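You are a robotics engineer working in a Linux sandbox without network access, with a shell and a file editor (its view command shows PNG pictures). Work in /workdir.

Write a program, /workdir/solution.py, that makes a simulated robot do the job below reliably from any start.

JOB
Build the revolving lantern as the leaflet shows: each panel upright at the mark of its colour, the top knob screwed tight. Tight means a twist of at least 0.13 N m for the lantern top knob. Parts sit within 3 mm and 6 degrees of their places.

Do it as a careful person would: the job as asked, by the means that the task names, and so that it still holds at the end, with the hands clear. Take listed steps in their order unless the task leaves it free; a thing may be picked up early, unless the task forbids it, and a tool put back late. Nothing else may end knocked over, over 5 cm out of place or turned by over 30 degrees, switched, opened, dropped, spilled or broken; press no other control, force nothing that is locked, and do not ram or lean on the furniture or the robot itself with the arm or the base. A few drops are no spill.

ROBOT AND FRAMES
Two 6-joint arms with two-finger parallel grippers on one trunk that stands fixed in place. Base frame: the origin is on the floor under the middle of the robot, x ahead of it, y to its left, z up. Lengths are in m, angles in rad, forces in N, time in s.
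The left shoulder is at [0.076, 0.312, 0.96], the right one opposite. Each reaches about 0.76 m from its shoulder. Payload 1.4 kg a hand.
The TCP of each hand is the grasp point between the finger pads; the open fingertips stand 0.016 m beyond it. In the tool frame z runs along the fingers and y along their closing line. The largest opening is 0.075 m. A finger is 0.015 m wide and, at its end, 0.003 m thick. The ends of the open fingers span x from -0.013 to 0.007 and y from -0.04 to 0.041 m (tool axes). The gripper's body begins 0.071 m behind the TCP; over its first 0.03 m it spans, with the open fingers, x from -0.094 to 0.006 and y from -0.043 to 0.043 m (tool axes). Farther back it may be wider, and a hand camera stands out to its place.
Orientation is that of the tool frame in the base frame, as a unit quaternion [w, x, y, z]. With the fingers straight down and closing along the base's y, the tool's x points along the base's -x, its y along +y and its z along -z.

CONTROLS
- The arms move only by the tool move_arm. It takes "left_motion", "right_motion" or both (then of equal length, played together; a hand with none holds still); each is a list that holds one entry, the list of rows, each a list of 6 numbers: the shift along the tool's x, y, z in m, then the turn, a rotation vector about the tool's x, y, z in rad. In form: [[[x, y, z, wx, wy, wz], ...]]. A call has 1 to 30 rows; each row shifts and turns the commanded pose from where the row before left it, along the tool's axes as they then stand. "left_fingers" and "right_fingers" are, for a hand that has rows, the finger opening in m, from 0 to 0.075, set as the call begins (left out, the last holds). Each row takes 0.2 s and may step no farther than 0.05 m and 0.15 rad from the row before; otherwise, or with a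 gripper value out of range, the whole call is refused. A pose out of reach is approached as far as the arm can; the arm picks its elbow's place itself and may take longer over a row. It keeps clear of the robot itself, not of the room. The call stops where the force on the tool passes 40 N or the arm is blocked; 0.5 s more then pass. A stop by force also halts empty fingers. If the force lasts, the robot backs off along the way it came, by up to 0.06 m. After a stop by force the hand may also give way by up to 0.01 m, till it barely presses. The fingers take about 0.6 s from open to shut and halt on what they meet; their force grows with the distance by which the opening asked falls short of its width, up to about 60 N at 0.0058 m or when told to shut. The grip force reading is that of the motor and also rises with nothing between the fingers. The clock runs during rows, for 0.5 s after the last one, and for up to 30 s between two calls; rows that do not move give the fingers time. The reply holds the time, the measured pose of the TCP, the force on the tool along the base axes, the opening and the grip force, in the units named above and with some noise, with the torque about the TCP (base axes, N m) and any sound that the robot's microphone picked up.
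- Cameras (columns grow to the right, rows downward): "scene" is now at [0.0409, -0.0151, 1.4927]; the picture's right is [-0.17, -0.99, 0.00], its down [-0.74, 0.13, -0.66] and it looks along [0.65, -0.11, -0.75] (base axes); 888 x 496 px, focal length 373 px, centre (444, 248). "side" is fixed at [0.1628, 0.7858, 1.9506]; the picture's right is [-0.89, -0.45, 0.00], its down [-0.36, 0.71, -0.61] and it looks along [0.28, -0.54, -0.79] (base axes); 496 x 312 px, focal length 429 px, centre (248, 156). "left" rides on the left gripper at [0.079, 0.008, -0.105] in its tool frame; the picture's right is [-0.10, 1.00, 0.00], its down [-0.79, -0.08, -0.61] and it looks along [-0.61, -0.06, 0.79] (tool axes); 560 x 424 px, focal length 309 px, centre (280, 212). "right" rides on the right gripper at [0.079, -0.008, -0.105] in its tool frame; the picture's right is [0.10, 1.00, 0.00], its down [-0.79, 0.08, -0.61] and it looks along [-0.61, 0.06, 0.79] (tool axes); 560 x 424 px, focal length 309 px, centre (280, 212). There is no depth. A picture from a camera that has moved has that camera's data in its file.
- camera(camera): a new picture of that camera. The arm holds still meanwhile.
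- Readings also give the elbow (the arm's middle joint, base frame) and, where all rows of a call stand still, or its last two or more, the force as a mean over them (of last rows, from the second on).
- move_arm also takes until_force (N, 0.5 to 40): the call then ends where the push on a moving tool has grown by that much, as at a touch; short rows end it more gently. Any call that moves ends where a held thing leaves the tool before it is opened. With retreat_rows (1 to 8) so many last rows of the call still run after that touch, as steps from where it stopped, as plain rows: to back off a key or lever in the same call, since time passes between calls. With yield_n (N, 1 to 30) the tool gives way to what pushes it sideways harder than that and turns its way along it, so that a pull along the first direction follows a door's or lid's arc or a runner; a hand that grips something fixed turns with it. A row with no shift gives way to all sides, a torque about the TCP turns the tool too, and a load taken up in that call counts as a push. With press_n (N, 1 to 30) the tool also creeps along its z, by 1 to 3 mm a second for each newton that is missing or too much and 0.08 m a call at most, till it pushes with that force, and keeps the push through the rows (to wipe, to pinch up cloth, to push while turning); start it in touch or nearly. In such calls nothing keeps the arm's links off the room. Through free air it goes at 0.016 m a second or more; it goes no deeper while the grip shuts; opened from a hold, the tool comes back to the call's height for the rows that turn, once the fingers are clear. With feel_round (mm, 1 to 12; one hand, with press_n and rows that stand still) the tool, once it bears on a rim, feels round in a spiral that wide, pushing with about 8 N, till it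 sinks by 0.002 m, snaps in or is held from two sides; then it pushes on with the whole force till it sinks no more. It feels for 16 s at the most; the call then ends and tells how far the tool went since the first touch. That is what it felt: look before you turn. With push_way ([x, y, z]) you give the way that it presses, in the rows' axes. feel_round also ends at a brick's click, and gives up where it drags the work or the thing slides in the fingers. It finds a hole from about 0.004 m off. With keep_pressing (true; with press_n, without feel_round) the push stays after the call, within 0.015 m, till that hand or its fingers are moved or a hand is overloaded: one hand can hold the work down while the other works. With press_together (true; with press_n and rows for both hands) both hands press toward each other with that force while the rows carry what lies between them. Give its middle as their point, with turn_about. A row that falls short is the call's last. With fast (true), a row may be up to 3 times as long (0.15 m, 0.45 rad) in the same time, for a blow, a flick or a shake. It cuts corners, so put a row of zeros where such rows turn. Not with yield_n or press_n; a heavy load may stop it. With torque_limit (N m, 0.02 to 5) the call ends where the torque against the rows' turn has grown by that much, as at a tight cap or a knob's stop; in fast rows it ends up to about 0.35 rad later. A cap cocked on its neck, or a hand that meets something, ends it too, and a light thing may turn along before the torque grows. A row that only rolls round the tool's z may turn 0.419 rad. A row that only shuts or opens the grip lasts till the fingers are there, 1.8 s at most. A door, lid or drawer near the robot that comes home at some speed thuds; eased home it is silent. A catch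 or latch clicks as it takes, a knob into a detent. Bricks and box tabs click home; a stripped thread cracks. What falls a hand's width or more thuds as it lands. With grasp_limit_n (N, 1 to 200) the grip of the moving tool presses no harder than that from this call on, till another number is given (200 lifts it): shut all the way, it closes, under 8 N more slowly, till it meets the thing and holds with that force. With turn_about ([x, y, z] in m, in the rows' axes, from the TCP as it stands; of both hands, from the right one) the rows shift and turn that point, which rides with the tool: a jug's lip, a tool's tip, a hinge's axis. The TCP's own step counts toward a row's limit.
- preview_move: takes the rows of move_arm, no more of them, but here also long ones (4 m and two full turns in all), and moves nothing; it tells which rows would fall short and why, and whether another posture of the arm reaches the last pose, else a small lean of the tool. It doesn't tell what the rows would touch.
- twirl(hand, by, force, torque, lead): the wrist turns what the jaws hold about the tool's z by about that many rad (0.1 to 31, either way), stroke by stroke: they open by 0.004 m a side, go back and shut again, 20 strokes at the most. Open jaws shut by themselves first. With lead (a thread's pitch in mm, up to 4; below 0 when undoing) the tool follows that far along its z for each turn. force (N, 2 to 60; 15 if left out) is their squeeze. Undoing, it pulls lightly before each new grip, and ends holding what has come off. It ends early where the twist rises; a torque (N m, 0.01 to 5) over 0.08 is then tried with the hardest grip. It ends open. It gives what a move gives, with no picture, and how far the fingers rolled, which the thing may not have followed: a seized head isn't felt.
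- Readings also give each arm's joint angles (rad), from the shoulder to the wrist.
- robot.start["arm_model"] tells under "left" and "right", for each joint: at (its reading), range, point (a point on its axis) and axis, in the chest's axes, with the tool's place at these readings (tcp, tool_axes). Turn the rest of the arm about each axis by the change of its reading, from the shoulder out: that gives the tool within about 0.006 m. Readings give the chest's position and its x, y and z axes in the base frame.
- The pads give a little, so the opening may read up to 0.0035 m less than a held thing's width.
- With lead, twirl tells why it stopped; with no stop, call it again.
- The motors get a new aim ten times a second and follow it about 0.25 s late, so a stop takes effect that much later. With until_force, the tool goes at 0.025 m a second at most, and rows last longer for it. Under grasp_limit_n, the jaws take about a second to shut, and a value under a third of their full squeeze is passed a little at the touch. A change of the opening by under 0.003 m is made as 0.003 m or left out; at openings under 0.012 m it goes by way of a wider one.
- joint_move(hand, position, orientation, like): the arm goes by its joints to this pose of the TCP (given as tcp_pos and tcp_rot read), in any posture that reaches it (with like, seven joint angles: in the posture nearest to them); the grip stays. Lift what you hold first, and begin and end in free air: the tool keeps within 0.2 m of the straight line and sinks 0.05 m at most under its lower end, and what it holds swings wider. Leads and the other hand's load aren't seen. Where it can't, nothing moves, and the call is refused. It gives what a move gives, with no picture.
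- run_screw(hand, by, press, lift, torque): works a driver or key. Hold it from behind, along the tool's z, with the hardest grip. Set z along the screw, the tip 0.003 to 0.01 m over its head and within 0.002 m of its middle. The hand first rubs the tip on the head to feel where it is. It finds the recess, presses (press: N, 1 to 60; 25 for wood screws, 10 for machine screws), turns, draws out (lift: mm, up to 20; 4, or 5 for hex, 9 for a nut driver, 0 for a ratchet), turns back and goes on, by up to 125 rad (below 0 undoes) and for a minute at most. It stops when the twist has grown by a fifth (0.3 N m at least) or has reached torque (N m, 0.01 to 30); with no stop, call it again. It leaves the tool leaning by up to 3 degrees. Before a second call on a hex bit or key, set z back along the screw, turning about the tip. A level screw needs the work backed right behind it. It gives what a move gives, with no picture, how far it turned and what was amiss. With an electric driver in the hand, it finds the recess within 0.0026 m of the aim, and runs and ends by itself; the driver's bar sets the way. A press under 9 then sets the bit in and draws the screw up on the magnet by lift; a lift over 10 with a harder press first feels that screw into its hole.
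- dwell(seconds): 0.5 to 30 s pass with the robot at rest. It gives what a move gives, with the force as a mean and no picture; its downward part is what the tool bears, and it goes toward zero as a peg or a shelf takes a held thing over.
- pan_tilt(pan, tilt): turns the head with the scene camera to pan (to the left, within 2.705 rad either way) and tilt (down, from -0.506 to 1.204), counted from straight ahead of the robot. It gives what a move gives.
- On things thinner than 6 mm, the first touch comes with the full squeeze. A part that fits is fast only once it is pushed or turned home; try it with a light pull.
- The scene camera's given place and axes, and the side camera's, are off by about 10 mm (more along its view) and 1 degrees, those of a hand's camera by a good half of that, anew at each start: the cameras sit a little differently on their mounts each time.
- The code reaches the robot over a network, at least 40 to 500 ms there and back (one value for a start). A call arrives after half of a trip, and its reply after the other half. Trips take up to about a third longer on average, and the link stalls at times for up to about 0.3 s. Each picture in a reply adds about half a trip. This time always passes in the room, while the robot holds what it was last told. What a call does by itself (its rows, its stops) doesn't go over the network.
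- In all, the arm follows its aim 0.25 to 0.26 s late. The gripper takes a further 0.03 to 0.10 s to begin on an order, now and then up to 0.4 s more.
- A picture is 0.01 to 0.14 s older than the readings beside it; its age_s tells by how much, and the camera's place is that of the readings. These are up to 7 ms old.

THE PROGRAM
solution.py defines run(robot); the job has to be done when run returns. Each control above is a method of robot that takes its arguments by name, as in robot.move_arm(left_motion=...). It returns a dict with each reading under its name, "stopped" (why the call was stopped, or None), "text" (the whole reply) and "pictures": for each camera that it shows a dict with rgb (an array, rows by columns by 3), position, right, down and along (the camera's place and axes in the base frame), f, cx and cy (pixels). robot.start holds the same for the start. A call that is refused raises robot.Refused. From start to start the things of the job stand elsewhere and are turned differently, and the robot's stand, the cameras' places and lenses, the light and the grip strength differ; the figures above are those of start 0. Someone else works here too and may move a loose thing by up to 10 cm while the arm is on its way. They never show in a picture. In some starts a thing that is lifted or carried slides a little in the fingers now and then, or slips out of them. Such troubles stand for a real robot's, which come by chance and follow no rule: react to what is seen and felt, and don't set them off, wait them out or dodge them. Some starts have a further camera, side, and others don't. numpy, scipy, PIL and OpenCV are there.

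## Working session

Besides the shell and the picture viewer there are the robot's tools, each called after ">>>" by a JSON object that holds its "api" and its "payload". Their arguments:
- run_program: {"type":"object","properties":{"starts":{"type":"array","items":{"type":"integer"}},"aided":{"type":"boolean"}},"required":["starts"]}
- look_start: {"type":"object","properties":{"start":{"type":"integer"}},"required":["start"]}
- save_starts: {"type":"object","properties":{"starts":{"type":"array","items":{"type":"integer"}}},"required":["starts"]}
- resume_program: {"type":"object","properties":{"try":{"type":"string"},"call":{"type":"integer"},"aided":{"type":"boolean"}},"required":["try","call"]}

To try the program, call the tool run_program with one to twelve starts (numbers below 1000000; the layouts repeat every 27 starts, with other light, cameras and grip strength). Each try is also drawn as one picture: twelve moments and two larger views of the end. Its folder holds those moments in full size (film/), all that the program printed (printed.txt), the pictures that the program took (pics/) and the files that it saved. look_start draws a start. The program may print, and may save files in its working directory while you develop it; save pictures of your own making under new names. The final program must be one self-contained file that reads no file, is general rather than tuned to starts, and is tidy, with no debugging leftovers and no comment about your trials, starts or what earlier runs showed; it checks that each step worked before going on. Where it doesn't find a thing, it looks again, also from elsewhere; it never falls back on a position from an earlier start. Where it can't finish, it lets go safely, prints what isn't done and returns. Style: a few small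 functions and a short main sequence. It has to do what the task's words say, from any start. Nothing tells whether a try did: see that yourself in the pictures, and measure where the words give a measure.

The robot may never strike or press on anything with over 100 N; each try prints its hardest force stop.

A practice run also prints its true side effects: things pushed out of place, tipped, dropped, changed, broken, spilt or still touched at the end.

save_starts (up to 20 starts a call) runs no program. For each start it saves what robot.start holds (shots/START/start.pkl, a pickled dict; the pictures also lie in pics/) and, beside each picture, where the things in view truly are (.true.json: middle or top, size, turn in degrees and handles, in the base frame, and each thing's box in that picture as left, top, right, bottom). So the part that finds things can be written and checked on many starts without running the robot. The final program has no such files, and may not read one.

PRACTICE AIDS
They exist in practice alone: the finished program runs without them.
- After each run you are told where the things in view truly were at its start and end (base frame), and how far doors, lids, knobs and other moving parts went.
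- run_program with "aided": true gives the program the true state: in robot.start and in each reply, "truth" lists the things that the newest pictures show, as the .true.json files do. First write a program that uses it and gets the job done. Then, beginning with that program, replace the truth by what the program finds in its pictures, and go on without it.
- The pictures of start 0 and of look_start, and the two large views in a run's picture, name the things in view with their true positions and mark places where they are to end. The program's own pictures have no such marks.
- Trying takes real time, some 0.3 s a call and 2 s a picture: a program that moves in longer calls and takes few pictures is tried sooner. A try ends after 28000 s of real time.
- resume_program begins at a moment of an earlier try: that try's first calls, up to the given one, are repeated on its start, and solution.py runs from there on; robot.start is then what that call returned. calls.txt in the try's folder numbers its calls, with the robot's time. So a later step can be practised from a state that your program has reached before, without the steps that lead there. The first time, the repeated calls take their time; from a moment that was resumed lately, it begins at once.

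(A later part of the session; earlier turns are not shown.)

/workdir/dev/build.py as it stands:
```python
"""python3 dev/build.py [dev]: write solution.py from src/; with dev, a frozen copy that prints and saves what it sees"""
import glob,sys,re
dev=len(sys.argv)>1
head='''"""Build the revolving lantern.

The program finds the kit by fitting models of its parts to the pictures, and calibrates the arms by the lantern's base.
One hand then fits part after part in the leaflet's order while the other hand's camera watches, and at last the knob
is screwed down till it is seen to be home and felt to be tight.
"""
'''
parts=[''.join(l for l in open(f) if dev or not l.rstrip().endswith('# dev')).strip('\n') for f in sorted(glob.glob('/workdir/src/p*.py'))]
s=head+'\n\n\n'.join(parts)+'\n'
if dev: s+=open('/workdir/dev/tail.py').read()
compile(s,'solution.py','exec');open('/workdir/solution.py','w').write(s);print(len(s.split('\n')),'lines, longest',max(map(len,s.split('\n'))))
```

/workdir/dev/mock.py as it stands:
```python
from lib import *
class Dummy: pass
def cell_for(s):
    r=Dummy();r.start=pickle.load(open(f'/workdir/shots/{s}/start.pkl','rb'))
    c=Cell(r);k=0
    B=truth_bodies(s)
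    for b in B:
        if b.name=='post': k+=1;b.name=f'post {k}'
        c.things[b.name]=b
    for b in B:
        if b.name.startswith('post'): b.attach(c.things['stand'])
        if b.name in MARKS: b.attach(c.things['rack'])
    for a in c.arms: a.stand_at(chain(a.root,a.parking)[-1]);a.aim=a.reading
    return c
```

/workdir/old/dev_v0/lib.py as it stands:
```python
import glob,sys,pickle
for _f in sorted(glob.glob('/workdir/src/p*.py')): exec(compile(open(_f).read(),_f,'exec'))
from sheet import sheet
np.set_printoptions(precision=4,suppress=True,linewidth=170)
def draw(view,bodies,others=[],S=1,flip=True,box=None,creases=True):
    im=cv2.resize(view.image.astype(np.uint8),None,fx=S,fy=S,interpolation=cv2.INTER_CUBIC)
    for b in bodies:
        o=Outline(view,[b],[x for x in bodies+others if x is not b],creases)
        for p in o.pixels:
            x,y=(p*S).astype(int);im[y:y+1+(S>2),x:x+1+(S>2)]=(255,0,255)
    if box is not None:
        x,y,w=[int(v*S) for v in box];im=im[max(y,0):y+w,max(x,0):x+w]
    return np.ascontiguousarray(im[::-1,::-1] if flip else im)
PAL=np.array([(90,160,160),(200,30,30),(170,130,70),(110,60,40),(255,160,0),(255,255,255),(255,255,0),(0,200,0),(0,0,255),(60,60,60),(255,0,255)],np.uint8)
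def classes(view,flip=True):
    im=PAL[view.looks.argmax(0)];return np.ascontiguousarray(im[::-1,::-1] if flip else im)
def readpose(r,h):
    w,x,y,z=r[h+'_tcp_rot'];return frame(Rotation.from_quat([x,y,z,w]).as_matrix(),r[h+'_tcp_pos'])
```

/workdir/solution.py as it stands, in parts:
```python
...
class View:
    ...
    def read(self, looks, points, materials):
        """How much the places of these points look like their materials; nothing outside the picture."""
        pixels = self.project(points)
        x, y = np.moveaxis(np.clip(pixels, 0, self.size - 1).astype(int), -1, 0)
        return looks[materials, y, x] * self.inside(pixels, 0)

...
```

```bash
cd /workdir; cat src/p7_handling.py
```

```text
# ---------------------------------------------------------------- taking and putting

# How a part is held: at which points (the best first), how wide it is there, how far beyond the TCP the point lies
# (all in mm), along which lines the fingers may close, with what force, how far off level and how slanted (degrees).
Grip = namedtuple("Grip", "points width depth lines force tilts slants", defaults=[(0,), range(-50, 76, 5)])
ROUND = rz(degrees(0, 360, 15))[:, :, 1]
GRIPS = {
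    "base": Grip([(0, 0, 168), (0, 0, 179)], 5.8, 6, ROUND, 200),
    "light": Grip([(0, 0, 16)], 30, 11, ROUND, 25),
    "drum": Grip([(0, 0, 63.5)], 15.8, 9, ROUND, 30),
    "post": Grip([(0, 0, z) for z in (117, 105, 127)], 18, 2, ROUND[::6], 200),
    "panel": Grip([(x, 0, 111) for x in (0, -15, 15, -30, 30)], 4.1, 3, ROUND[::12], 200, (0, -3.5, 3.5, -7, 7)),
    "roof": Grip([(0, 0, 20)], 23.8, 9, ROUND, 200),
    "knob": Grip([(0, 0, 10)], 25.2, 10, ROUND, 200),
    "tip": Grip([(0, 0, 144)], 30, 11, ROUND[::12], 10),
}
# Grips that only serve to bring a part nearer: the knob askew or at a stretch, the roof by the bars between its windows.
SPARE_GRIPS = {
    "knob": [Grip([(0, 0, 13)], 29, 10, rx(np.add.outer(degrees(0, 360, 90), degrees(-15, 16, 15)).ravel())[:, :, 1], 200),
             Grip([(3, 0, 12)], 29, 13, rx(degrees(0, 360, 10))[:, :, 1], 200, (0, -8, 8, -16, 16), range(45, 60))],
    "roof": [Grip([R @ (x, 0, 9) for x in (-27, 27)], 24, 13, rz(degrees(-20, 21, 10))[:, :, 1] @ R.T, 200)
             for R in rz(degrees(0, 360, 90))],
}
Plan = namedtuple("Plan", "arm part grip grasp goal lift drop")


def righted(part):
    """The pose that a part is taken in: if it leans in a slot or hole, where it would wedge, it is set upright."""
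    R = (upright(part.pose) if part.parent else part.pose)[:3, :3]
    return frame(R, part.middle - R @ part.shape.middle)


def grasps(part, grip):
    """Poses of the tool, in the part's frame, with the fingers at various slants, and their ranks.

    A part is only ever tilted toward the middle of its block; tilted outward, it would lift the block with it.
    """
    T, tilts = righted(part), np.array(grip.tilts)
    lines = grip.lines @ T[:3, :3].T
    R = rz(heading(lines[np.abs(lines[:, 2]) < 0.2]) - np.pi / 2) @ rx(tilts * DEG)[:, None]
    R = R[:, :, None] @ ry(np.pi - np.array(grip.slants) * DEG)
    points = apply(T, np.array(grip.points) * MM)
    poses = frame(R, points[:, None, None, None] - R[..., 2] * grip.depth * MM)
    point, tilt = np.indices(poses.shape[:4])[:2]
    keep = poses[..., 2, 1] * (poses[..., :2, 1] @ ((part.parent or part).middle - part.middle)[:2]) < 1e-6
    return inverse(T) @ poses[keep], (point + np.abs(tilts[tilt]))[keep]


def between_pads(part, T):
    """A part's poses in the hand once the fingers have shut: a panel lies flat to the pads, midway between them."""
    if kind(part) != "panel":
        return T
    T = frame(turn(np.cross(T[..., :3, 1] * np.sign(T[..., 1, 1:2]), [0, 1, 0]))) @ T
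    return shifted(T, -T[..., :3, 3] * [0, 1, 0])


def stations(T, rise):
    """The tool's poses at a place, on the way back along the fingers and on the way straight up."""
    return np.stack([T, T @ frame(p=BACK[:3, 3] / 2), T @ BACK, shifted(T, rise / 2 * UP), shifted(T, rise * UP)], -3)


def slant(T):
    """How far the fingers are from pointing straight down."""
    return np.pi - lean(T)


def options(cell, part, grip, goals, lift, drop):
    """The ways of moving a part that are in reach, the easiest first: cost, arm, grasp, goal, the tool's pose there."""
    holders, found = [arm for arm in cell.arms if arm.held is part], []
    held, rank = (inverse(part.local)[None], np.zeros(1)) if holders else grasps(part, grip)
    least = -0.1 if holders else 0.01
    for tried in cell.failed_grasps:
        miss = gap(tried, righted(part) @ held)
        rank = rank + 15 * np.exp(-(norm(miss[:, :3]) / 0.05) ** 2 - (norm(miss[:, 3:]) / 0.25) ** 2)
    for arm in holders or [arm for arm in cell.arms if not arm.held]:
        leeway = np.ones(1) if holders else arm.leeway(stations(righted(part) @ held, lift)).min(-1)
        near = np.flatnonzero(leeway > least)
        if len(near) and len(goals):
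            put = goals[:, None] @ inverse(between_pads(part, inverse(held[near])))
            leeway = np.minimum(leeway[near], arm.leeway(stations(put, drop)).min(-1))
            cost = 0.15 / (np.clip(leeway, 0, 0.5) + 0.1) + 0.3 * slant(put) + 0.06 * rank[near]
            found += [(cost[i, j], arm, held[near[j]], goals[i], put[i, j]) for i, j in np.argwhere(leeway > least)]
    return sorted(found, key=first)


def plan_move(cell, part, goals, lift, drop, grip=None):
    """A way to take the part and put it at one of the goals that is in reach and clear of things, or None."""
    grip = grip or GRIPS[kind(part)]
    width, known = grip.width * MM, {}
    carried = [body for arm in cell.arms for body in arm.hand.family()]
    others = cKDTree(skin([body for body in cell.apart_from(part) if body not in carried]))
    own = cKDTree(skin(part.family()))

    def room(arm, T, rise, opening, obstacles, slack):
        key = arm, opening, obstacles, (T.round(3) + 0.0).tobytes()
        if key not in known:
            arm.spread_fingers(opening)
            q = joints(arm.root, stations(T, rise))
            known[key] = arm.clearance(q[:1], obstacles, 0.01, slack, False)[0]
            if known[key] >= 0.006:
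                known[key] = arm.clearance(q[:5 if rise else 3], obstacles, 0.01, slack, False).min()
            arm.spread_fingers(arm.width)
        return known[key]

    def can_take(arm, T, margin):
        return (room(arm, T, 0, width + 0.022, others, 0.004) >= margin
                and room(arm, T, 0, width + 0.022, own, 0.008) >= margin)

    reachable = options(cell, part, grip, goals, lift, drop)
    for margin in (0.01, 0.006, 0.002)[:2 + (part in carried)]:
        for _, arm, grasp, goal, put in reachable:
            if ((arm.held or can_take(arm, righted(part) @ grasp, margin))
                    and room(arm, put, drop, width + 0.008, others, 0.005) >= margin):
                return Plan(arm, part, grip, grasp, goal, lift, drop)
    return None


def reach_for(cell, plan):
    """Look at the part from close by and, if it is where the plan has it, put the open fingers round it."""
    arm, part = plan.arm, plan.part
    cell.make_room(arm)
    planned, thing = righted(part) @ plan.grasp, part.parent or part
    cell.failed_grasps.append(planned)
    cell.travel(arm, planned @ BACK, fingers=plan.grip.width * MM + 0.022, rest=1)
    view = cell.view(arm)
    seen, found = cell.refit(view, thing), righted(part) @ plan.grasp
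    change = gap(planned, found)
    print(" reach", part.name, arm.name, "tilt", round(slant(planned) / DEG), "change", show(change), round(cell.share, 2))  # dev
    debug(cell, view, f"reach {part.name}")  # dev
    if not seen or norm(change[:3]) > 0.018 or norm(change[3:]) > 12 * DEG:
        find_again(cell, thing)
        raise Trouble(f"the {part.name} is not where it was")
    arm.line(found @ frame(p=BACK[:3, 3] / 2))
    arm.settle(found, 1.5 * MM, found[:3, 2])


def came_along(cell, arm, block):
    """Whether a block is seen to have come up with the part that was to be drawn out of it."""
    view, before, level, tries = cell.view(arm), block.pose, block.middle[2], []
    for height, spread in (0, (6, 6, 0.3, 0.1, 0.1, 3)), (0.012, (8, 8, 5, 5, 5, 3)), (0.024, (8, 8, 5, 5, 5, 3)):
        block.pose = shifted(before, height * UP)
        match = fit([view], [on_table(block, spread)], cell.world(), WIDE[1:])
        tries.append((match.share(*block.family()), block.middle[2] - level))
    block.pose = before
    print("  along", np.round(tries, 3).tolist(), round(match.count(*block.family())))  # dev
    debug(cell, view, "along")  # dev
    return any(share > max(tries[0][0] + 0.15, 0.5) and risen > 6 * MM for share, risen in tries[1:])


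def pick(cell, plan):
    """Take the part and lift it."""
    arm, part, grip, block = plan.arm, plan.part, plan.grip, plan.part.parent
    reach_for(cell, plan)
    arm.set_fingers(0, grip.force)
    print("  grip", arm.width)  # dev
    if not max(0.4 * grip.width, grip.width - 8) < arm.width / MM < 1.2 * grip.width + 1.5:
        let_go(arm, 0.022)
        raise Lost(part, "was not between the fingers")
    part.pose, start = righted(part), arm.pose
    arm.take(part)
    part.local = between_pads(part, shifted(inverse(plan.grasp), (part.local @ plan.grasp)[:3, 3] * [1, 0, 1]))
    arm.rise(plan.lift + 0.002)
    if block and block.name != "base" and came_along(cell, arm, block):
        arm.line(shifted(start, -0.003 * UP), 0.005)
        let_go(arm, 0.022, block)
        raise Lost(part, "is wedged in its block")
    cell.failed_grasps.clear()


def let_go(arm, extra=0.008, parent=None):
    """Open the fingers and draw the hand back along them."""
    arm.give(parent)
    arm.set_fingers(arm.width + extra + 0.002)
    arm.line(arm.pose @ BACK)


def set_down(cell, plan):
    """Carry the held part to its goal on the table, and see how it has come to rest."""
    arm, at = plan.arm, plan.goal @ inverse(plan.part.local)
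    cell.travel(arm, shifted(at, plan.drop * UP))
    arm.settle(shifted(at, 0.005 * UP), 2 * MM)
    arm.line(shifted(at, -0.003 * UP), 0.004)
    let_go(arm, 0.012)
    find_again(cell, plan.part)


# ---------------------------------------------------------------- fitting a part to the lantern

LEANS = turn(np.array([(a, b, 0) for a in (0, -1, 1) for b in (0, -1, 1)]) * 3.5 * DEG)


def put_at(things, poses):
    for thing, pose in zip(things, poses):
        thing.pose = pose


def posts_of(base):
    return [part for part in base.children if kind(part) == "post"]


def leaning(base):
    return [post for post in posts_of(base) if lean(post.local) > 2.2 * DEG]


def see_posts(cell, views):
    """Fit the lantern's posts to the views: each stands upright, or leans as far as its hole lets it."""
    for post in posts_of(cell.things["base"]):
        before, tries = post.local, []
        for n, R in enumerate(LEANS):
            post.local = frame(R, before[:3, 3])
            spread = 1.5 if n else 0.4
            match = fit(views, [Play([post], post.pose, (0.01, 0.01, 0.01, spread, spread, 1))], cell.world(), (8, 4, 2))
            tries.append((match.share(post) - (0.09 if n else 0), post.local))
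            if n == 0 and (match.share(post) > 0.85 or match.count(post) < 40):
                break
        post.local = frame(max(tries, key=first)[1][:3, :3], before[:3, 3])
        if post not in leaning(post.parent):
            post.local = frame(p=before[:3, 3])


class Fitting:
    """One hand leads a part down onto its seat in the lantern while the other hand's camera watches."""

    def __init__(self, cell, plan):
        self.cell, self.arm, self.part, self.base = cell, plan.arm, plan.part, cell.things["base"]
        self.watcher = cell.other_arm(plan.arm)
        self.seat, self.top, self.watching = inverse(self.base.pose) @ plan.goal, plan.drop, None

    def tool(self, height, aside=(0, 0)):
        """The tool's pose that holds the part so high over its seat."""
        return self.base.pose @ self.seat @ frame(p=(*aside, height)) @ inverse(self.part.local)

    def miss(self):
        return gap(self.base.pose @ self.seat, self.part.pose)

    def floor(self):
        """How high over its seat the part is when the fingertips come down on the base."""
        tips = apply(inverse(self.part.pose), skin(self.arm.fingers))[:, 2].min()
        return max(0.022 - self.seat[2, 3] - tips, 0)

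    def watch(self, height):
        """Bring the watcher to where it sees the part's foot at this height, across the other camera's line of sight."""
        cell, watcher, at = self.cell, self.watcher, self.tool(height)
        foot, corners = at @ self.part.local, self.part.shape.corners
        swept = padded(np.vstack([self.arm.skin_at(T) for T in stations(self.tool(0), self.top)]), 0.025)
        poses = cell.vantages(watcher, foot[:3, 3], 0.22, 0.4, 0.03, swept)
        if len(poses) < 8:
            cell.make_room(watcher)
            poses = cell.vantages(watcher, foot[:3, 3], 0.22, 0.5, 0.028, swept)
        if not len(poses):
            raise Trouble("there is no place to watch from")
        eyes = (poses @ watcher.mount)[:, :3, 3] - foot[:3, 3]
        hand = [Body("hand", body.shape, at @ body.local) for body in self.arm.fingers + self.arm.knuckles]
        apart = heading(eyes) - heading((at @ self.arm.mount)[:3, 3] - foot[:3, 3])
        cost = (3 if kind(self.part) == "panel" else 1.2) * np.cos(apart) ** 2 + 0.8 * unit(eyes)[:, 2] ** 2
        cost += 4 * norm(eyes) + 0.15 * norm(joints(watcher.root, poses) - watcher.q)
        cost -= 2 * unhidden(eyes + foot[:3, 3], apply(foot, corners[corners[:, 2] < 3 * MM]), cell.apart_from(self.part) + hand)
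        cell.travel(watcher, poses[cost.argmin()], 0.025, fingers=0.075, rest=1)
        view, before = cell.view(watcher), self.base.middle
        debug(cell, view, "watch")  # dev
        if not cell.refit(view, self.base) or norm(self.base.middle - before) > 0.025:
            find_again(cell, self.base)
            raise Trouble("the lantern is not where it was")
        self.watching = view.pose

    def fit_views(self, views):
        """Fit the lantern and the part to both views, from several guesses, and keep what fits best."""
        things, tries = [self.base, self.part, views[1]], []
        pivot, spread = (self.arm.pose, (3, 1, 3, 2, 3, 2)) if self.arm.held else (self.part.pose, (2, 2, 4, 2, 2, 2))
        if self.arm.held and kind(self.part) == "panel":
            self.part.local, spread = between_pads(self.part, self.part.local), (3, 0.15, 3, 0.15, 3, 0.15)
        before = [thing.pose for thing in things]
        for reaches, swing in (NEAR, 0), (NEAR[2:], 0), (WIDE, 0), (NEAR, 6), (NEAR, -6):
            put_at(things, before)
            self.part.pose = pivot @ frame(ry(swing * DEG)) @ inverse(pivot) @ self.part.pose
            plays = [Play([self.base, views[1]], frame(p=self.base.middle), (6, 6, 3, 0.5, 0.5, 1)),
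                     on_table(self.base, (2, 2, 0.5, 0.2, 0.2, 1.5)), Play([self.part], pivot, spread)]
            match = fit(views, plays, self.cell.world(), reaches)
            score = match.share(self.part) + match.share(*self.base.family()) - 0.03 * (len(tries) > 1)
            tries.append((score, match, [thing.pose for thing in things]))
            score, match, poses = max(tries, key=first)
            if len(tries) > 1 and match.share(self.part) > 0.82 and match.share(*self.base.family()) > 0.65:
                break
        put_at(things, poses)
        return match

    def sight(self):
        """See with both cameras where the lantern stands and how the part lies; tell how much of the part is seen."""
        views = [self.cell.view(self.arm), self.cell.view(self.watcher)]
        views[1].pose = self.watching
        before = self.part.local, self.base.pose  # dev
        match = self.fit_views(views)
        self.watching = views[1].pose
        see_posts(self.cell, views)
        print("  sight", round(match.share(*self.base.family()), 2), round(match.share(self.part), 2), "slid", show(gap(inverse(before[0]), inverse(self.part.local))), "base", show(gap(before[1], self.base.pose))[:3], "miss", show(self.miss()), [float(round(lean(b.local) / DEG, 1)) for b in leaning(self.base)])  # dev
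        debug(self.cell, views, f"sight {self.part.name}")  # dev
        if match.share(*self.base.family()) < 0.4:
            raise Trouble("the lantern is not where it was")
        if self.arm.held and leaning(self.base):
            raise Trouble("a post leans")
        return match.share(self.part)

    def align(self, height):
        for _ in range(4):
            self.arm.settle(self.tool(height), 1.5 * MM, tries=2)
            if self.sight() < 0.3:
                raise Trouble(f"the {self.part.name} is not to be seen in the fingers")
            if norm(self.miss()[:2]) < 2 * MM and norm(self.miss()[3:]) < 1.2 * DEG:
                return

    def poke(self, height, aside):
        """Feel down past the rim at this height, and stop as soon as the part is pushed aside. True if it got past."""
        self.arm.settle(self.tool(height + 4 * MM, aside), 0.8 * MM, tries=5)
        start, through = self.miss(), max(height - 4.5 * MM, self.floor() + 2.6 * MM)
        for depth in (1, 3.5, 6, 8.5):
            self.arm.line(self.tool(height - depth * MM, aside), 0.003)
            miss = self.miss()
            if miss[2] < through or norm(miss[:2] - start[:2]) > 2.5 * MM:
                break
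        print("  poke", round(height * 1e3), show(start)[:3], depth, show(miss))  # dev
        return miss[2] < through

    def enter(self, height):
        """Get the part past the rim at this height; where it lands on the rim, lift it and try a little aside."""
        for n in range(8):
            if n % 2 == 0:
                self.align(height + 7 * MM)
            if self.poke(height, 0.35 * MM * np.sqrt(n) * rz(2.4 * n)[:2, 0]):
                return
        raise Trouble(f"the {self.part.name} does not go in")

    def wiggle(self, height):
        """Press toward this height while circling, which frees a part that has wedged."""
        self.arm.follow([self.tool(height, 2 * MM * R[:2, 0]) for R in rz(degrees(0, 361, 60))] + [self.tool(height)], 0.005)

    def lower(self, height):
        """Lead the part down in short steps, as long as it follows."""
        step = 0.008
        while self.miss()[2] > height + 3 * MM:
            top = self.miss()[2]
            aim = max(top - step, height - 3 * MM)
            self.arm.line(self.tool(aim), 0.005)
            step = min(1.5 * step, 0.013)
            if self.miss()[2] > max((top + aim) / 2, height + 3 * MM):
                self.wiggle(self.miss()[2] - 0.008)
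                print("  wiggled", round(aim * 1e3), show(self.miss()))  # dev
                step = 0.008
                if self.miss()[2] > top - 2.5 * MM:
                    return

    def lead_in(self, rims):
        """Bring the held part over the lantern and down past its rims onto its seat; failing that, back up."""
        self.watch(rims[0])
        self.cell.travel(self.arm, self.tool(self.top), 0.012)
        try:
            self.sight()
            if self.top > rims[0] + 0.03:
                self.align(self.top - 0.012)
            for rim in rims:
                self.enter(rim)
            if rims[-1] > 0.05:
                self.lower(rims[-1] - 0.025)
                self.sight()
            self.lower(self.floor())
            if self.miss()[2] > self.floor() + 4 * MM:
                self.sight()
                self.lower(self.floor())
            print("  down", show(self.miss()))  # dev
            if self.miss()[2] > self.floor() + 6 * MM:
                raise Trouble(f"the {self.part.name} sticks")
        except Trouble:
            self.arm.rise(max(self.top - self.miss()[2], 0))
            raise

    def release(self):
        """Let go of the part, and check that it sits on its seat."""
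        self.arm.line(self.tool(self.miss()[2] - 0.005), 0.005)
        let_go(self.arm, parent=self.base)
        self.part.local = self.seat @ frame(p=max(self.miss()[2], 0) * UP)
        seen, miss, tilt = self.sight(), self.miss(), (5.5 if kind(self.part) == "post" else 4) * DEG
        if seen < 0.35 or norm(miss[:2]) > 3 * MM or miss[2] > 3.5 * MM or norm(miss[3:5]) > tilt:
            raise Lost(self.part, "does not sit right")
        if kind(self.part) != "post" or self.part not in leaning(self.base):
            self.part.local = self.seat
```

```bash
cd /workdir; cat src/p8_job.py src/p9_main.py
```

```text
# ---------------------------------------------------------------- making things ready for a step

# A step of the leaflet: the part, its seats on the base (all alike), how far it is lifted from where it rests,
# how high over its seat it is clear of the lantern, and at which heights it meets a rim on its way down.
Step = namedtuple("Step", "name seats lift clear rims")
SPIN, QUARTERS = rz(degrees(0, 360, 15)), rz(degrees(0, 360, 90))
KNOB_LOOSE, KNOB_HOME = 0.174, 0.168
BEST_SPOT, BEST_HEADING = np.array([0.36, -0.02]), -5 * DEG


def clear_of_all(cell, thing, margin):
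    """A test of whether the thing, at some pose, is clear of all else."""
    carried = [body for arm in cell.arms for body in arm.hand.family()]
    others = cKDTree(skin([body for body in cell.apart_from(thing) if body not in carried]))
    points = thinned(apply(inverse(thing.pose), skin(thing.family())), 0.008)
    return lambda T: np.isinf(others.query(apply(T, points), distance_upper_bound=margin)[0]).all()


def free_poses(cell, thing, poses, margin):
    """Those of the poses at which the thing is on the table and clear of all else."""
    inset = np.clip(np.ptp(thing.shape.corners[:, :2], axis=0).max() / 2, 0.035, 0.075)
    poses = (T for T in poses if apply(T, thing.shape.middle)[0] > cell.table_edge + inset)
    return filter(clear_of_all(cell, thing, margin), poses)


def way_between(A, B, lift):
    """Poses on the straight way from A to B, so much higher."""
    d = gap(A, B)
    return shifted(A @ nudge(np.linspace(0, 1, int(norm(d[:3]) / 0.01 + norm(d[3:]) / 0.15) + 2)[:, None] * d), lift * UP)


def carry_lantern(cell, plan):
    """Take the lantern by its rod, move it straight to the goal and see where it has got to."""
    arm, at = plan.arm, plan.goal @ plan.grasp
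    try:
        pick(cell, plan)
        arm.line(shifted(at, plan.lift * UP), 0.01)
        arm.settle(shifted(at, plan.lift * UP), 4 * MM, tries=2)
    finally:
        if arm.held:
            arm.rise(at[2, 3] - 0.002 - arm.pose[2, 3])
            let_go(arm, 0.02)
        plan.part.pose = resting(plan.part.shape, upright(plan.part.pose)[:3, :3], plan.part.middle)
    find_again(cell, plan.part)


def awkwardness(cell, T):
    """How ill a pose of the lantern suits the arms, the turn that it takes to get there included."""
    reach = np.min([norm(T[..., :2, 3] - arm.root[:2]) for arm in cell.arms], axis=0)
    askew = np.abs(wrap(heading(T[..., :3, 0]) - BEST_HEADING, np.pi / 2))
    turned = np.abs(gap(cell.things["base"].pose, T)[..., 5])
    return 0.5 * norm(T[..., :2, 3] - BEST_SPOT) + 0.25 * askew + 0.03 * turned + 3 * np.maximum(reach - 0.385, 0)


def hardship(cell, T):
    """How near their limits the arms would have to fit the posts and panels to come, were the lantern at this pose."""
    total = 0
    for n, step in enumerate(step for step in leaflet() if not sits(cell, step)):
        part = cell.things[step.name]
        if kind(part) in ("post", "panel"):
            ways = options(cell, part, GRIPS[kind(part)], T @ step.seats, step.lift, step.clear + 0.02)
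            total += (0.3 if n else 1) * (0.2 * np.clip(ways[0][0] - 1.05, 0, 1) if ways else 0.5)
    return total


def allows(cell, step, T):
    """Whether the lantern at this pose would let the step be done; small parts can always be brought nearer."""
    base = cell.things["base"]
    if kind(cell.things[step.name]) not in ("post", "panel") or sits(cell, step):
        return True
    before, base.pose = base.pose, T
    plan, base.pose = plan_step(cell, step), before
    return bool(plan)


def better_places(cell, step):
    """Free poses for the lantern that are much better than its present one for this step and the next, best first."""
    base = cell.things["base"]
    now, gain = heading(base.pose[:3, 0]), 0.1 if posts_of(base) else 0.05
    bar = awkwardness(cell, base.pose) + hardship(cell, base.pose) - gain if allows(cell, step, base.pose) else np.inf
    turns = np.array([0, -8, 8, -90, 90, 180]) * DEG - wrap(now - BEST_HEADING, np.pi / 2)
    spots = np.mgrid[max(cell.table_edge + 0.076, 0.3):0.5:0.014, -0.21:0.22:0.015, TABLE:1].reshape(3, -1).T
    poses = frame(rz(now + turns)[:, None], spots).reshape(-1, 4, 4)
    cost = awkwardness(cell, poses)
    free = list(itertools.islice(free_poses(cell, base, poses[np.argsort(cost)[:(cost < bar).sum()]], 0.012), 240))
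    ranked = sorted(((awkwardness(cell, T) + hardship(cell, T), T) for T in free[:30] + free[30::3]), key=first)
    return (T for cost, T in ranked[:50] if cost < bar and allows(cell, step, T))


def place_lantern(cell, step):
    """Move the lantern by its rod to a better place, if there is one. True if it is moved."""
    base = cell.things["base"]
    clear = clear_of_all(cell, base, 0.006)
    for pose in better_places(cell, step):
        for lift in (0.01, 0.045):
            way = way_between(base.pose, pose, lift)[1:]
            plan = all(map(clear, way)) and plan_move(cell, base, pose[None], lift, lift)
            if plan:
                print("shift", show(gap(base.pose, pose)), lift)  # dev
                carry_lantern(cell, plan)
                return True
    return False


def straighten_posts(cell):
    """Pinch the top of each leaning post toward where it should be, which lets it fall upright again."""
    base = cell.things["base"]
    for post in leaning(base):
        R = max(QUARTERS, key=lambda R: R[:, 1] @ post.local[:3, 2])
        across = R[:, 0] * (R[:, 0] @ post.local[:3, 2]) * 0.144
        tip = Body("tip", post.shape, frame(R, post.local[:3, 3] + across), base)
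        base.children.remove(tip)
        plan = plan_move(cell, tip, tip.pose[None], 0, 0)
        if not plan:
            raise Trouble("a leaning post is out of reach")
        reach_for(cell, plan)
        plan.arm.set_fingers(0.016, plan.grip.force)
        let_go(plan.arm, 0.02)
        post.local = frame(p=post.local[:3, 3])


def rests(cell, part, arm):
    """Free spots for the part on the table, near the arm or at least much nearer, and out of the lantern's way."""
    base, spots = cell.things["base"], np.mgrid[0.3:0.66:0.03, -0.5:0.51:0.04].reshape(2, -1).T
    spots = spots[(norm(spots - base.middle[:2]) > 0.18) & (norm(spots - BEST_SPOT) > (0 if posts_of(base) else 0.18))]
    reach = norm(spots - arm.root[:2])
    far = 0.46 if part.name == "knob" else max(norm((part.middle - arm.root)[:2]) - 0.13, 0.46)
    room = cKDTree(skin(cell.apart_from(part))[:, :2]).query(spots)[0]
    order = np.argsort(0.1 * norm(spots - BEST_SPOT) - np.minimum(room, 0.12) + np.maximum(reach - 0.46, 0))
    poses = [resting(part.shape, np.eye(3), spots[i]) for i in order if 0.26 < reach[i] < far]
    return [T[:2, 3] for T in itertools.islice(free_poses(cell, part, poses, 0.025), 14)]


def lying(part, arm, spots, most):
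    """Poses of the part lying on the spots, with its top toward the arm or up to so many degrees off that."""
    return [resting(part.shape, rz(heading(spot - arm.root[:2]) + a) @ ry(-np.pi / 2), spot)
            for spot in spots for a in degrees(-most, most + 1, 15)]


def roomy(cell, part, arm, spots):
    """Those of the spots where the part, once it lay there, could be taken at the slant that standing it up needs."""
    grip = GRIPS[kind(part)]._replace(slants=(40,))
    return [spot for spot, T in zip(spots, lying(part, arm, spots, 0))
            if plan_move(cell, Body(part.name, part.shape, T), T[None], 0.02, 0.02, grip)]


def better_poses(cell, part):
    """Sets of poses on the table for a part, the most wanted first, each with a grip that may get it there."""
    grips, base = [None, *SPARE_GRIPS.get(part.name, [])], cell.things["base"].middle[:2]
    centre = base if norm(base - BEST_SPOT) < 0.12 else BEST_SPOT
    areas = [(arm, rests(cell, part, arm)) for arm in sorted(cell.arms, key=lambda arm: norm(arm.root[:2] - centre))]
    standing = {"post": [], "knob": grips[:1]}.get(kind(part), grips)
    for grip, tilt, (arm, spots) in itertools.product(standing, (0, -20 * DEG), areas):
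        turns = SPIN[::2] @ ry(tilt)
        yield [resting(part.shape, rz(heading(spot - arm.root[:2])) @ R, spot) for spot in spots for R in turns], grip
    if kind(part) in ("knob", "post"):
        best = [(arm, roomy(cell, part, arm, spots)) for arm, spots in areas]
        for choice, most, grip in itertools.product((best, areas), (15, 45, 165), grips):
            yield from ((lying(part, arm, spots, most), grip) for arm, spots in choice)


def regrasp(cell, part):
    """Put a part down where it is easier to take: standing if it can be stood up, else with its top toward an arm."""
    for poses, grip in better_poses(cell, part):
        goals = [T for T in free_poses(cell, part, poses, 0.012) if norm(gap(part.pose, T) * [10, 10, 10, 1, 1, 0]) > 0.5]
        plan = plan_move(cell, part, np.array(goals), 0.02, 0.025, grip)
        if plan:
            print("regrasp", part.name, plan.arm.name, round(slant(part.pose @ plan.grasp) / DEG), round(slant(plan.goal @ plan.grasp) / DEG), "lean", round(lean(plan.goal) / DEG), plan.goal[:2, 3].round(2), bool(grip))  # dev
            if not plan.arm.held:
                pick(cell, plan)
            set_down(cell, plan)
            return True
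    return False


def put_away(cell, part):
    """Put a held part back in its block, or else down on a free spot."""
    block, home = cell.homes[part]
    plan = block and plan_move(cell, part, block.pose @ home @ frame(QUARTERS[::2]), 0, 0.03)
    if plan:
        set_down(cell, plan)
    elif not regrasp(cell, part):
        raise Trouble(f"there is no place to put the {part.name}")


def stand_knob(cell):
    """Stand the knob up while the lantern is low and not yet in the way, since it has to be taken from straight above."""
    knob = cell.things["knob"]
    return lean(knob.pose) > 30 * DEG and regrasp(cell, knob)


def shows_in(cell, part, holder, local, spread):
    """Whether a close look shows the part about at this place in a holder; if so, it is noted to be there."""
    part.attach(holder)
    for view in itertools.islice(close_views(cell, part, 0.6), 2):
        part.local = local
        cell.refit(view, holder)
        match = fit([view], [Play([part], part.pose, spread)], cell.world(), NEAR)
        print(" shows in", part.name, holder.name, round(match.share(part), 2), round(match.count(part)), show(gap(local, part.local)))  # dev
        debug(cell, view, f"shows in {part.name}")  # dev
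        if match.share(part) > 0.55 and match.count(part) > 12:
            return True
    return False


def recover(cell, step):
    """Find a lost part: in the lantern, in the block that it came from, or somewhere on the table."""
    part, base = cell.things[step.name], cell.things["base"]
    last, (holder, home) = part.pose, cell.homes[part]
    seat = min(step.seats, key=lambda T: norm(gap(base.pose @ T, last)[3:]))
    if norm((base.pose @ seat - last)[:2, 3]) < 0.03 and shows_in(cell, part, base, seat, (1, 1, 8, 2, 2, 2)):
        return
    if holder and shows_in(cell, part, holder, home, (1, 1, 4, 2, 2, 2)):
        return
    part.attach(None)
    part.pose = resting(part.shape, last[:3, :3], apply(last, part.shape.middle))
    find_again(cell, part)


def repeat(times, action, *details):
    """Do an action again and again, till it tells that there was nothing to do."""
    for _ in range(times):
        if not action(*details):
            return


def make_ready(cell, step):
    """Look the table over, and put things where this step and the next ones need them."""
    for other in leaflet():
        if cell.things[other.name] in cell.lost:
            recover(cell, other)
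            cell.lost.discard(cell.things[other.name])
    look_over(cell)
    for arm in cell.arms:
        if arm.held and arm.held.name != step.name:
            put_away(cell, arm.held)
    straighten_posts(cell)
    if not any(arm.held for arm in cell.arms):
        repeat(4, stand_knob, cell)
        repeat(2, place_lantern, cell, step)


# ---------------------------------------------------------------- the job

def leaflet():
    """The steps in their order."""
    yield Step("light", frame(SPIN, (0, -0.026, 0.018)), 0.02, 0.005, [0.004])
    yield Step("drum", frame(SPIN, (0, 0, 0.062)), 0.02, 0.118, [0.064])
    for k, R in enumerate(QUARTERS):
        yield Step(f"post {k + 1}", frame(QUARTERS, R @ (0.056, 0.056, 0.010)), 0.02, 0.012, [0.011])
    for colour in ("green", "yellow", "blue", "red"):
        seats = frame(QUARTERS[MARKS[colour]]) @ frame(QUARTERS[1::2], (0.056, 0, 0.0235))
        yield Step(colour, seats, 0.026, 0.135, [0.1345, 0.1195])
    yield Step("roof", frame(QUARTERS, (0, 0, 0.144)), 0.02, 0.036, [0.035, 0.014])
    yield Step("knob", frame(SPIN, (0, 0, KNOB_LOOSE)), 0.02, 0.008, [0.0055])


def sits(cell, step):
    """Whether the step's part is known to sit on its seat."""
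    part = cell.things[step.name]
    miss = gap(min(step.seats, key=lambda T: norm(gap(T, part.local)[3:])), part.local)
    return part.parent is cell.things["base"] and max(norm(miss[:2]), miss[2]) < 3 * MM and norm(miss[3:5]) < 4 * DEG


def plan_step(cell, step):
    part, base = cell.things[step.name], cell.things["base"]
    lift = step.clear + 0.01 if part.parent is base else step.lift
    return plan_move(cell, part, base.pose @ step.seats, lift, step.clear + 0.02)


def try_step(cell, step):
    """One try at a step of the leaflet. True if the part then sits on its seat."""
    make_ready(cell, step)
    if sits(cell, step):
        return True
    part, plan = cell.things[step.name], plan_step(cell, step)
    if not plan:
        if kind(part) == "panel" or not regrasp(cell, part):
            raise Trouble(f"the {part.name} is out of reach")
        return False
    if not plan.arm.held:
        pick(cell, plan)
    fitting = Fitting(cell, plan)
    fitting.lead_in(step.rims)
    fitting.release()
    return True
# ---------------------------------------------------------------- screwing the knob tight

# Twists as they are read (N m), the wrist's own friction included: one that is well over the 0.13 that is asked,
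# one that will do where the fingers slip or the lantern turns along, and one that shows that the knob has begun to bear.
TIGHT, ENOUGH, BEARING = 0.38, 0.27, 0.19


def arc_round(cell, arm):
    """The longest run of upright poses of the tool round the knob that is in reach, clockwise."""
    poses = frame(rz(degrees(0, 360, 7.5)) @ ry(np.pi), apply(cell.things["base"].pose, 0.189 * UP))
    poses = poses[arm.leeway(poses) > 0.07]
    if len(poses) < 3:
        raise Trouble("the knob is out of reach from above")
    poses = poses[np.argsort(joints(arm.root, poses)[:, 5])]
    return max(np.split(poses, np.flatnonzero(norm(gap(poses[:-1], poses[1:])) > 9 * DEG) + 1), key=len)[:31]


def knob_gap(cell, arm):
    """See from the hand where the lantern stands, and tell how far the knob still has to go down."""
    base, knob, view = cell.things["base"], cell.things["knob"], cell.view(arm)
    if not cell.refit(view, base, (6, 6, 1.5, 0.5, 0.5, 15)):
        raise Trouble("the lantern is not where it was")
    fit([view], [Play([knob], knob.pose, (0.2, 0.2, 4, 0.2, 0.2, 0.01))], cell.world(), (8, 4, 2, 2))
    print("  knob", round(cell.share, 2), round(knob.local[2, 3] * 1e3, 1), base.pose[:2, 3], round(heading(base.pose[:3, 0]) / DEG, 1))  # dev
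    debug(cell, view, "knob gap")  # dev
    truth(cell, "base", "knob")  # dev
    knob.local = frame(p=np.clip(knob.local[2, 3], KNOB_HOME, KNOB_LOOSE) * UP)
    return knob.local[2, 3] - KNOB_HOME


def grip_knob(cell, arm, force):
    """Turn the open hand back, and shut it on the knob. Tell the arc ahead."""
    arc = arc_round(cell, arm)
    arm.follow(arc[norm(gap(arm.pose, arc)).argmin()::-1], 0.035)
    knob_gap(cell, arm)
    arc = arc_round(cell, arm)
    arm.settle(arc[0], 1.5 * MM, tries=2)
    arm.set_fingers(0, force)
    if not 0.019 < arm.width < 0.029:
        raise Lost(cell.things["knob"], "is not on the rod")
    return arc


def stroke(cell, arm):
    """Turn the knob as far as the wrist goes, pressing lightly. True if the twist grew before that."""
    arc = grip_knob(cell, arm, 30)
    try:
        arm.follow(shifted(arc[1:], -0.008 * UP), 0.035, torque_limit=0.15)
    except Stopped:
        return True
    finally:
        print("  stroke", len(arc), arm.twist, show(gap(cell.things["base"].pose, arm.pose))[:3])  # dev
        arm.set_fingers(0.047)
    return False


def last_twist(cell, arm):
    """Press the lantern down by its knob and twist on in small steps. Tell the mean of the highest readings."""
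    arc, twists = grip_knob(cell, arm, 200), []
    for angle in np.arange(0.03, min(0.61, 7.5 * DEG * (len(arc) - 1)), 0.03):
        arm.line(shifted(arc[0] @ frame(rz(angle)), -0.014 * UP), 0.004, rest=2)
        twists = sorted([*twists, arm.twist])[-4:]
        print("  twist", round(angle, 3), arm.twist, round(gap(arm.reading, arm.aim)[5], 3))  # dev
        if sum(twists) / 4 > TIGHT:
            break
    arm.line(arc[0] @ frame(rz(angle)), 0.007, fingers=0.047, rest=2)
    return sum(twists) / 4


def twist_home(cell, arm):
    """Twist the knob on for as long as it bears. True once it is seen to be home and felt to be tight."""
    last = 0
    for _ in range(5):
        before, last = last, last_twist(cell, arm)
        if knob_gap(cell, arm) < 1.8 * MM and (last > TIGHT or min(before, last) > ENOUGH):
            return True
        if last < BEARING:
            break
    return False


def tighten(cell, step):
    """Screw the knob down, stroke by stroke, till it is seen to be home and felt to be tight."""
    if not try_step(cell, step):
        return False
    arm, knob = cell.nearest_arm(cell.things["base"]), cell.things["knob"]
    reach_for(cell, Plan(arm, knob, GRIPS["knob"], inverse(knob.pose) @ arc_round(cell, arm)[0], None, 0, 0))
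    try:
        for _ in range(450 // len(arc_round(cell, arm))):
            stiff = stroke(cell, arm)
            if knob_gap(cell, arm) < (1.8 if stiff else 0.3) * MM and twist_home(cell, arm):
                return True
        raise Trouble("the knob does not get tight")
    finally:
        arm.set_fingers(0.047)
        arm.line(arm.pose @ BACK)


# ---------------------------------------------------------------- the main sequence

def persist(cell, action, *details, tries=8):
    """Repeat an action till it tells that it is done, as long as there are tries left."""
    for _ in range(tries):
        try:
            if action(cell, *details) is not False:
                return True
        except (Trouble, cell.robot.Refused) as trouble:
            print(f"Trying again: {trouble}.")
            if isinstance(trouble, Lost):
                cell.lost.add(trouble.part)
    return False


def stand_clear(cell):
    """Put away what a hand still holds, and park the arms."""
    for arm in cell.arms:
        if arm.held:
            put_away(cell, arm.held)
    cell.make_room()


def run(robot):
    cell, steps = Cell(robot), list(leaflet())
    tasks = {"finding the kit": (survey,), **{f"fitting {step.name}": (try_step, step) for step in steps},
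             "tightening the knob": (tighten, steps[-1])}
    persist(cell, raise_arms)
    undone = list(itertools.dropwhile(lambda name: persist(cell, *tasks[name]), tasks))
    if not persist(cell, stand_clear, tries=4):
        undone.append("getting the hands clear")
    print(f"Not done: {', '.join(undone)}." if undone else "The lantern is built and its knob is tight.")
```

```bash
cd /workdir; python3 dev/build.py dev; python3 -c "import ast;ast.parse(open('solution.py').read())"; tail -c 300 solution.py; tail -3 /tmp/dry.txt; pgrep -fa dry.py
```

```text
2083 lines, longest 413

    r=Spy(robot);r.shots=[]
    import builtins,io
    log=open('log.txt','w',buffering=1);real=builtins.print
    def both(*a,**k):
        real(*a,**k,file=log)
        if str(a[0] if a else '').startswith(('Trying','Not done','The lantern')): real(*a,**k)
    globals()['print']=both
    _run(r)
8 edge 0.26: re-knob; shift[ -9  14 -13]; at [ 0.34 -0.04] -5; at [ 0.34 -0.04] -5; arc 31 |  | 25s
10 edge 0.25: re-knob*; re-knob; shift[10 -1 17]; at [ 0.48 -0.09] -13; shift[ -1 -15   8]; at [ 0.34 -0.04] -5; arc 31 |  | 46s
18 edge 0.27: re-knob*; re-knob; at [0.57 0.14] 24; shift[  1  24 -29]; at [0.35 0.05] -5; arc 31 |  | 43s
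```

>>> {"api": "run_program", "payload": {"starts": [103,102,70,59], "aided": true}}

```text
start 103: the program ran to its end; ended at 2156 s after 1204 calls; force stops 0; side effects: none; picture: runs/035_start103/film.png
truly, at the start (base frame, m): lantern base middle [0.548, 0.084, 0.83], turned -85.0 degrees; battery tea light middle [0.469, -0.065, 0.755], turned 179.0 degrees; paper fish drum middle [0.666, -0.074, 0.774], turned 13.0 degrees; grooved post middle [0.457, 0.397, 0.824], turned -71.0 degrees; grooved post middle [0.472, 0.352, 0.824], turned -71.0 degrees; grooved post middle [0.487, 0.306, 0.824], turned -71.0 degrees; grooved post middle [0.502, 0.261, 0.824], turned -71.0 degrees; carp panel middle [0.584, -0.232, 0.805], turned -83.0 degrees; moon panel middle [0.435, -0.252, 0.805], turned -83.0 degrees; lotus panel middle [0.531, -0.239, 0.805], turned -83.0 degrees; boat panel middle [0.485, -0.245, 0.805], turned -83.0 degrees; lantern roof middle [0.681, 0.352, 0.752], turned -41.0 degrees; lantern top knob middle [0.525, -0.103, 0.753], turned 125.0 degrees; post block middle [0.479, 0.329, 0.752], turned -71.0 degrees; slotted block middle [0.508, -0.242, 0.753], turned -83.0 degrees
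truly, at the end (base frame, m): lantern base middle [0.429, -0.069, 0.83], turned -4.0 degrees; battery tea light middle [0.428, -0.095, 0.773], turned -88.0 degrees; paper fish drum middle [0.43, -0.07, 0.836], turned 127.0 degrees; grooved post middle [0.481, -0.129, 0.824], turned -4.0 degrees; grooved post middle [0.37, -0.121, 0.824], turned -94.0 degrees; grooved post middle [0.378, -0.009, 0.824], turned -4.0 degrees; grooved post middle [0.49, -0.017, 0.824], turned -4.0 degrees; carp panel middle [0.426, -0.124, 0.823], turned -4.0 degrees; moon panel middle [0.486, -0.073, 0.823], turned -94.0 degrees; lotus panel middle [0.434, -0.013, 0.823], turned -4.0 degrees; boat panel middle [0.375, -0.065, 0.823], turned 86.0 degrees; lantern roof middle [0.43, -0.069, 0.896], turned -94.0 degrees; lantern top knob middle [0.429, -0.069, 0.924], turned -44.0 degrees; post block middle [0.479, 0.329, 0.752], turned -71.0 degrees
The lantern is built and its knob is tight.

start 102: the program ran to its end; ended at 3178 s after 1584 calls; force stops 0; side effects: ln knob is still touched; picture: runs/035_start102/film.png
truly, at the start (base frame, m): lantern base middle [0.498, -0.046, 0.83], turned -5.0 degrees; battery tea light middle [0.68, -0.083, 0.755], turned -58.0 degrees; paper fish drum middle [0.657, -0.186, 0.774], turned -169.0 degrees; grooved post middle [0.486, 0.298, 0.824], turned -100.0 degrees; grooved post middle [0.478, 0.251, 0.824], turned -100.0 degrees; grooved post middle [0.469, 0.204, 0.824], turned -100.0 degrees; grooved post middle [0.461, 0.156, 0.824], turned -100.0 degrees; carp panel middle [0.572, -0.345, 0.805], turned -97.0 degrees; moon panel middle [0.423, -0.325, 0.805], turned -97.0 degrees; lotus panel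 middle [0.518, -0.338, 0.805], turned -97.0 degrees; boat panel middle [0.473, -0.332, 0.805], turned -97.0 degrees; lantern roof middle [0.668, 0.27, 0.752], turned 26.0 degrees; lantern top knob middle [0.706, -0.284, 0.753], turned -134.0 degrees; slotted block middle [0.495, -0.335, 0.753], turned -97.0 degrees; post block middle [0.473, 0.227, 0.752], turned -100.0 degrees
truly, at the end (base frame, m): lantern base middle [0.482, -0.187, 0.83], turned -89.0 degrees; battery tea light middle [0.456, -0.188, 0.773], turned -108.0 degrees; paper fish drum middle [0.482, -0.188, 0.836], turned 160.0 degrees; grooved post middle [0.427, -0.244, 0.824], turned -90.0 degrees; grooved post middle [0.426, -0.132, 0.824], turned 89.0 degrees; grooved post middle [0.538, -0.131, 0.824], turned -179.0 degrees; grooved post middle [0.539, -0.243, 0.824], turned 90.0 degrees; carp panel middle [0.426, -0.187, 0.823], turned -90.0 degrees; moon panel middle [0.483, -0.244, 0.823], turned -180.0 degrees; lotus panel middle [0.538, -0.187, 0.823], turned -90.0 degrees; boat panel middle [0.482, -0.132, 0.823], turned -180.0 degrees; lantern roof middle [0.483, -0.187, 0.896], turned 0.0 degrees; lantern top knob middle [0.473, -0.18, 0.949], turned 168.0 degrees; slotted block middle [0.498, -0.348, 0.753], turned -94.0 degrees; post block middle [0.473, 0.227, 0.752], turned -100.0 degrees
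Trying again: the right arm stopped: out of reach.
Trying again: a post leans.
Trying again: the roof does not go in.
Trying again: the right arm stopped: out of reach.
Trying again: the knob does not go in.
Trying again: the knob does not go in.
Trying again: the lantern is not where it was.
Trying again: the right arm stopped: out of reach.
Trying again: the right arm stopped: out of reach.
Trying again: the knob does not go in.
Trying again: the knob does not go in.
Trying again: there is no place to put the knob.
Trying again: there is no place to put the knob.
Trying again: there is no place to put the knob.
Trying again: there is no place to put the knob.
Not done: fitting knob, tightening the knob, getting the hands clear.

start 70: the program ran to its end; ended at 299 s after 102 calls; force stops 0; side effects: none; picture: runs/035_start70/film.png
truly, at the start (base frame, m): lantern base middle [0.529, 0.052, 0.83], turned -74.0 degrees; battery tea light middle [0.572, 0.196, 0.755], turned -124.0 degrees; paper fish drum middle [0.709, 0.135, 0.774], turned 46.0 degrees; grooved post middle [0.452, 0.368, 0.824], turned -82.0 degrees; grooved post middle [0.459, 0.32, 0.824], turned -82.0 degrees; grooved post middle [0.466, 0.273, 0.824], turned -82.0 degrees; grooved post middle [0.473, 0.225, 0.824], turned -82.0 degrees; carp panel middle [0.581, -0.209, 0.805], turned -74.0 degrees; moon panel middle [0.437, -0.251, 0.805], turned -74.0 degrees; lotus panel middle [0.53, -0.224, 0.805], turned -74.0 degrees; boat panel middle [0.485, -0.237, 0.805], turned -74.0 degrees; lantern roof middle [0.698, 0.498, 0.752], turned 63.0 degrees; lantern top knob middle [0.738, -0.189, 0.753], turned 117.0 degrees; post block middle [0.462, 0.296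, 0.752], turned -82.0 degrees; slotted block middle [0.508, -0.23, 0.753], turned -74.0 degrees
truly, at the end (base frame, m): lantern base middle [0.529, 0.052, 0.83], turned -74.0 degrees; battery tea light middle [0.572, 0.196, 0.755], turned -124.0 degrees; paper fish drum middle [0.709, 0.135, 0.774], turned 46.0 degrees; grooved post middle [0.452, 0.368, 0.824], turned -82.0 degrees; grooved post middle [0.459, 0.32, 0.824], turned -82.0 degrees; grooved post middle [0.466, 0.273, 0.824], turned -82.0 degrees; grooved post middle [0.473, 0.225, 0.824], turned -82.0 degrees; carp panel middle [0.581, -0.209, 0.805], turned -74.0 degrees; moon panel middle [0.437, -0.251, 0.805], turned -74.0 degrees; lotus panel middle [0.53, -0.224, 0.805], turned -74.0 degrees; boat panel middle [0.485, -0.237, 0.805], turned -74.0 degrees; lantern roof middle [0.698, 0.498, 0.752], turned 63.0 degrees; lantern top knob middle [0.742, -0.247, 0.751], turned -57.0 degrees; post block middle [0.462, 0.296, 0.752], turned -82.0 degrees
Trying again: the knob was not between the fingers.
Trying again: the knob is not where it was.
Trying again: the knob is not where it was.
Trying again: the knob is not where it was.
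Trying again: the knob is not where it was.
Trying again: the right arm stopped: out of reach.
Trying again: the knob is not where it was.
Trying again: the right arm stopped: out of reach.
Not done: fitting light, fitting drum, fitting post 1, fitting post 2, fitting post 3, fitting post 4, fitting green, fitting yellow, fitting blue, fitting red, fitting roof, fitting knob, tightening the knob.

start 59: the program ran to its end; ended at 1697 s after 865 calls; force stops 0; side effects: none; picture: runs/035_start59/film.png
truly, at the start (base frame, m): lantern base middle [0.492, 0.013, 0.83], turned 27.0 degrees; battery tea light middle [0.401, -0.15, 0.755], turned 1.0 degrees; paper fish drum middle [0.682, -0.108, 0.774], turned -167.0 degrees; grooved post middle [0.429, 0.352, 0.824], turned -74.0 degrees; grooved post middle [0.442, 0.305, 0.824], turned -74.0 degrees; grooved post middle [0.455, 0.259, 0.824], turned -74.0 degrees; grooved post middle [0.468, 0.213, 0.824], turned -74.0 degrees; carp panel middle [0.583, -0.384, 0.805], turned -109.0 degrees; moon panel middle [0.442, -0.334, 0.805], turned -109.0 degrees; lotus panel middle [0.532, -0.366, 0.805], turned -109.0 degrees; boat panel middle [0.489, -0.35, 0.805], turned -109.0 degrees; lantern roof middle [0.777, 0.324, 0.752], turned -86.0 degrees; lantern top knob middle [0.706, 0.007, 0.753], turned -58.0 degrees; post block middle [0.448, 0.282, 0.752], turned -74.0 degrees; slotted block middle [0.511, -0.358, 0.753], turned -109.0 degrees
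truly, at the end (base frame, m): lantern base middle [0.433, -0.162, 0.83], turned -95.0 degrees; battery tea light middle [0.407, -0.16, 0.773], turned -91.0 degrees; paper fish drum middle [0.433, -0.162, 0.836], turned -115.0 degrees; grooved post middle [0.373, -0.213, 0.824], turned 176.0 degrees; grooved post middle [0.381, -0.101, 0.824], turned 178.0 degrees; grooved post middle [0.493, -0.11, 0.824], turned -4.0 degrees; grooved post middle [0.485, -0.222, 0.824], turned 175.0 degrees; carp panel middle [0.377, -0.158, 0.823], turned -95.0 degrees; moon panel middle [0.429, -0.218, 0.823], turned 175.0 degrees; lotus panel middle [0.489, -0.166, 0.823], turned -95.0 degrees; boat panel middle [0.438, -0.106, 0.823], turned 175.0 degrees; lantern roof middle [0.433, -0.162, 0.896], turned -94.0 degrees; lantern top knob middle [0.433, -0.162, 0.924], turned -167.0 degrees; post block middle [0.448, 0.282, 0.752], turned -74.0 degrees; slotted block middle [0.515, -0.36, 0.753], turned -110.0 degrees
The lantern is built and its knob is tight.
```

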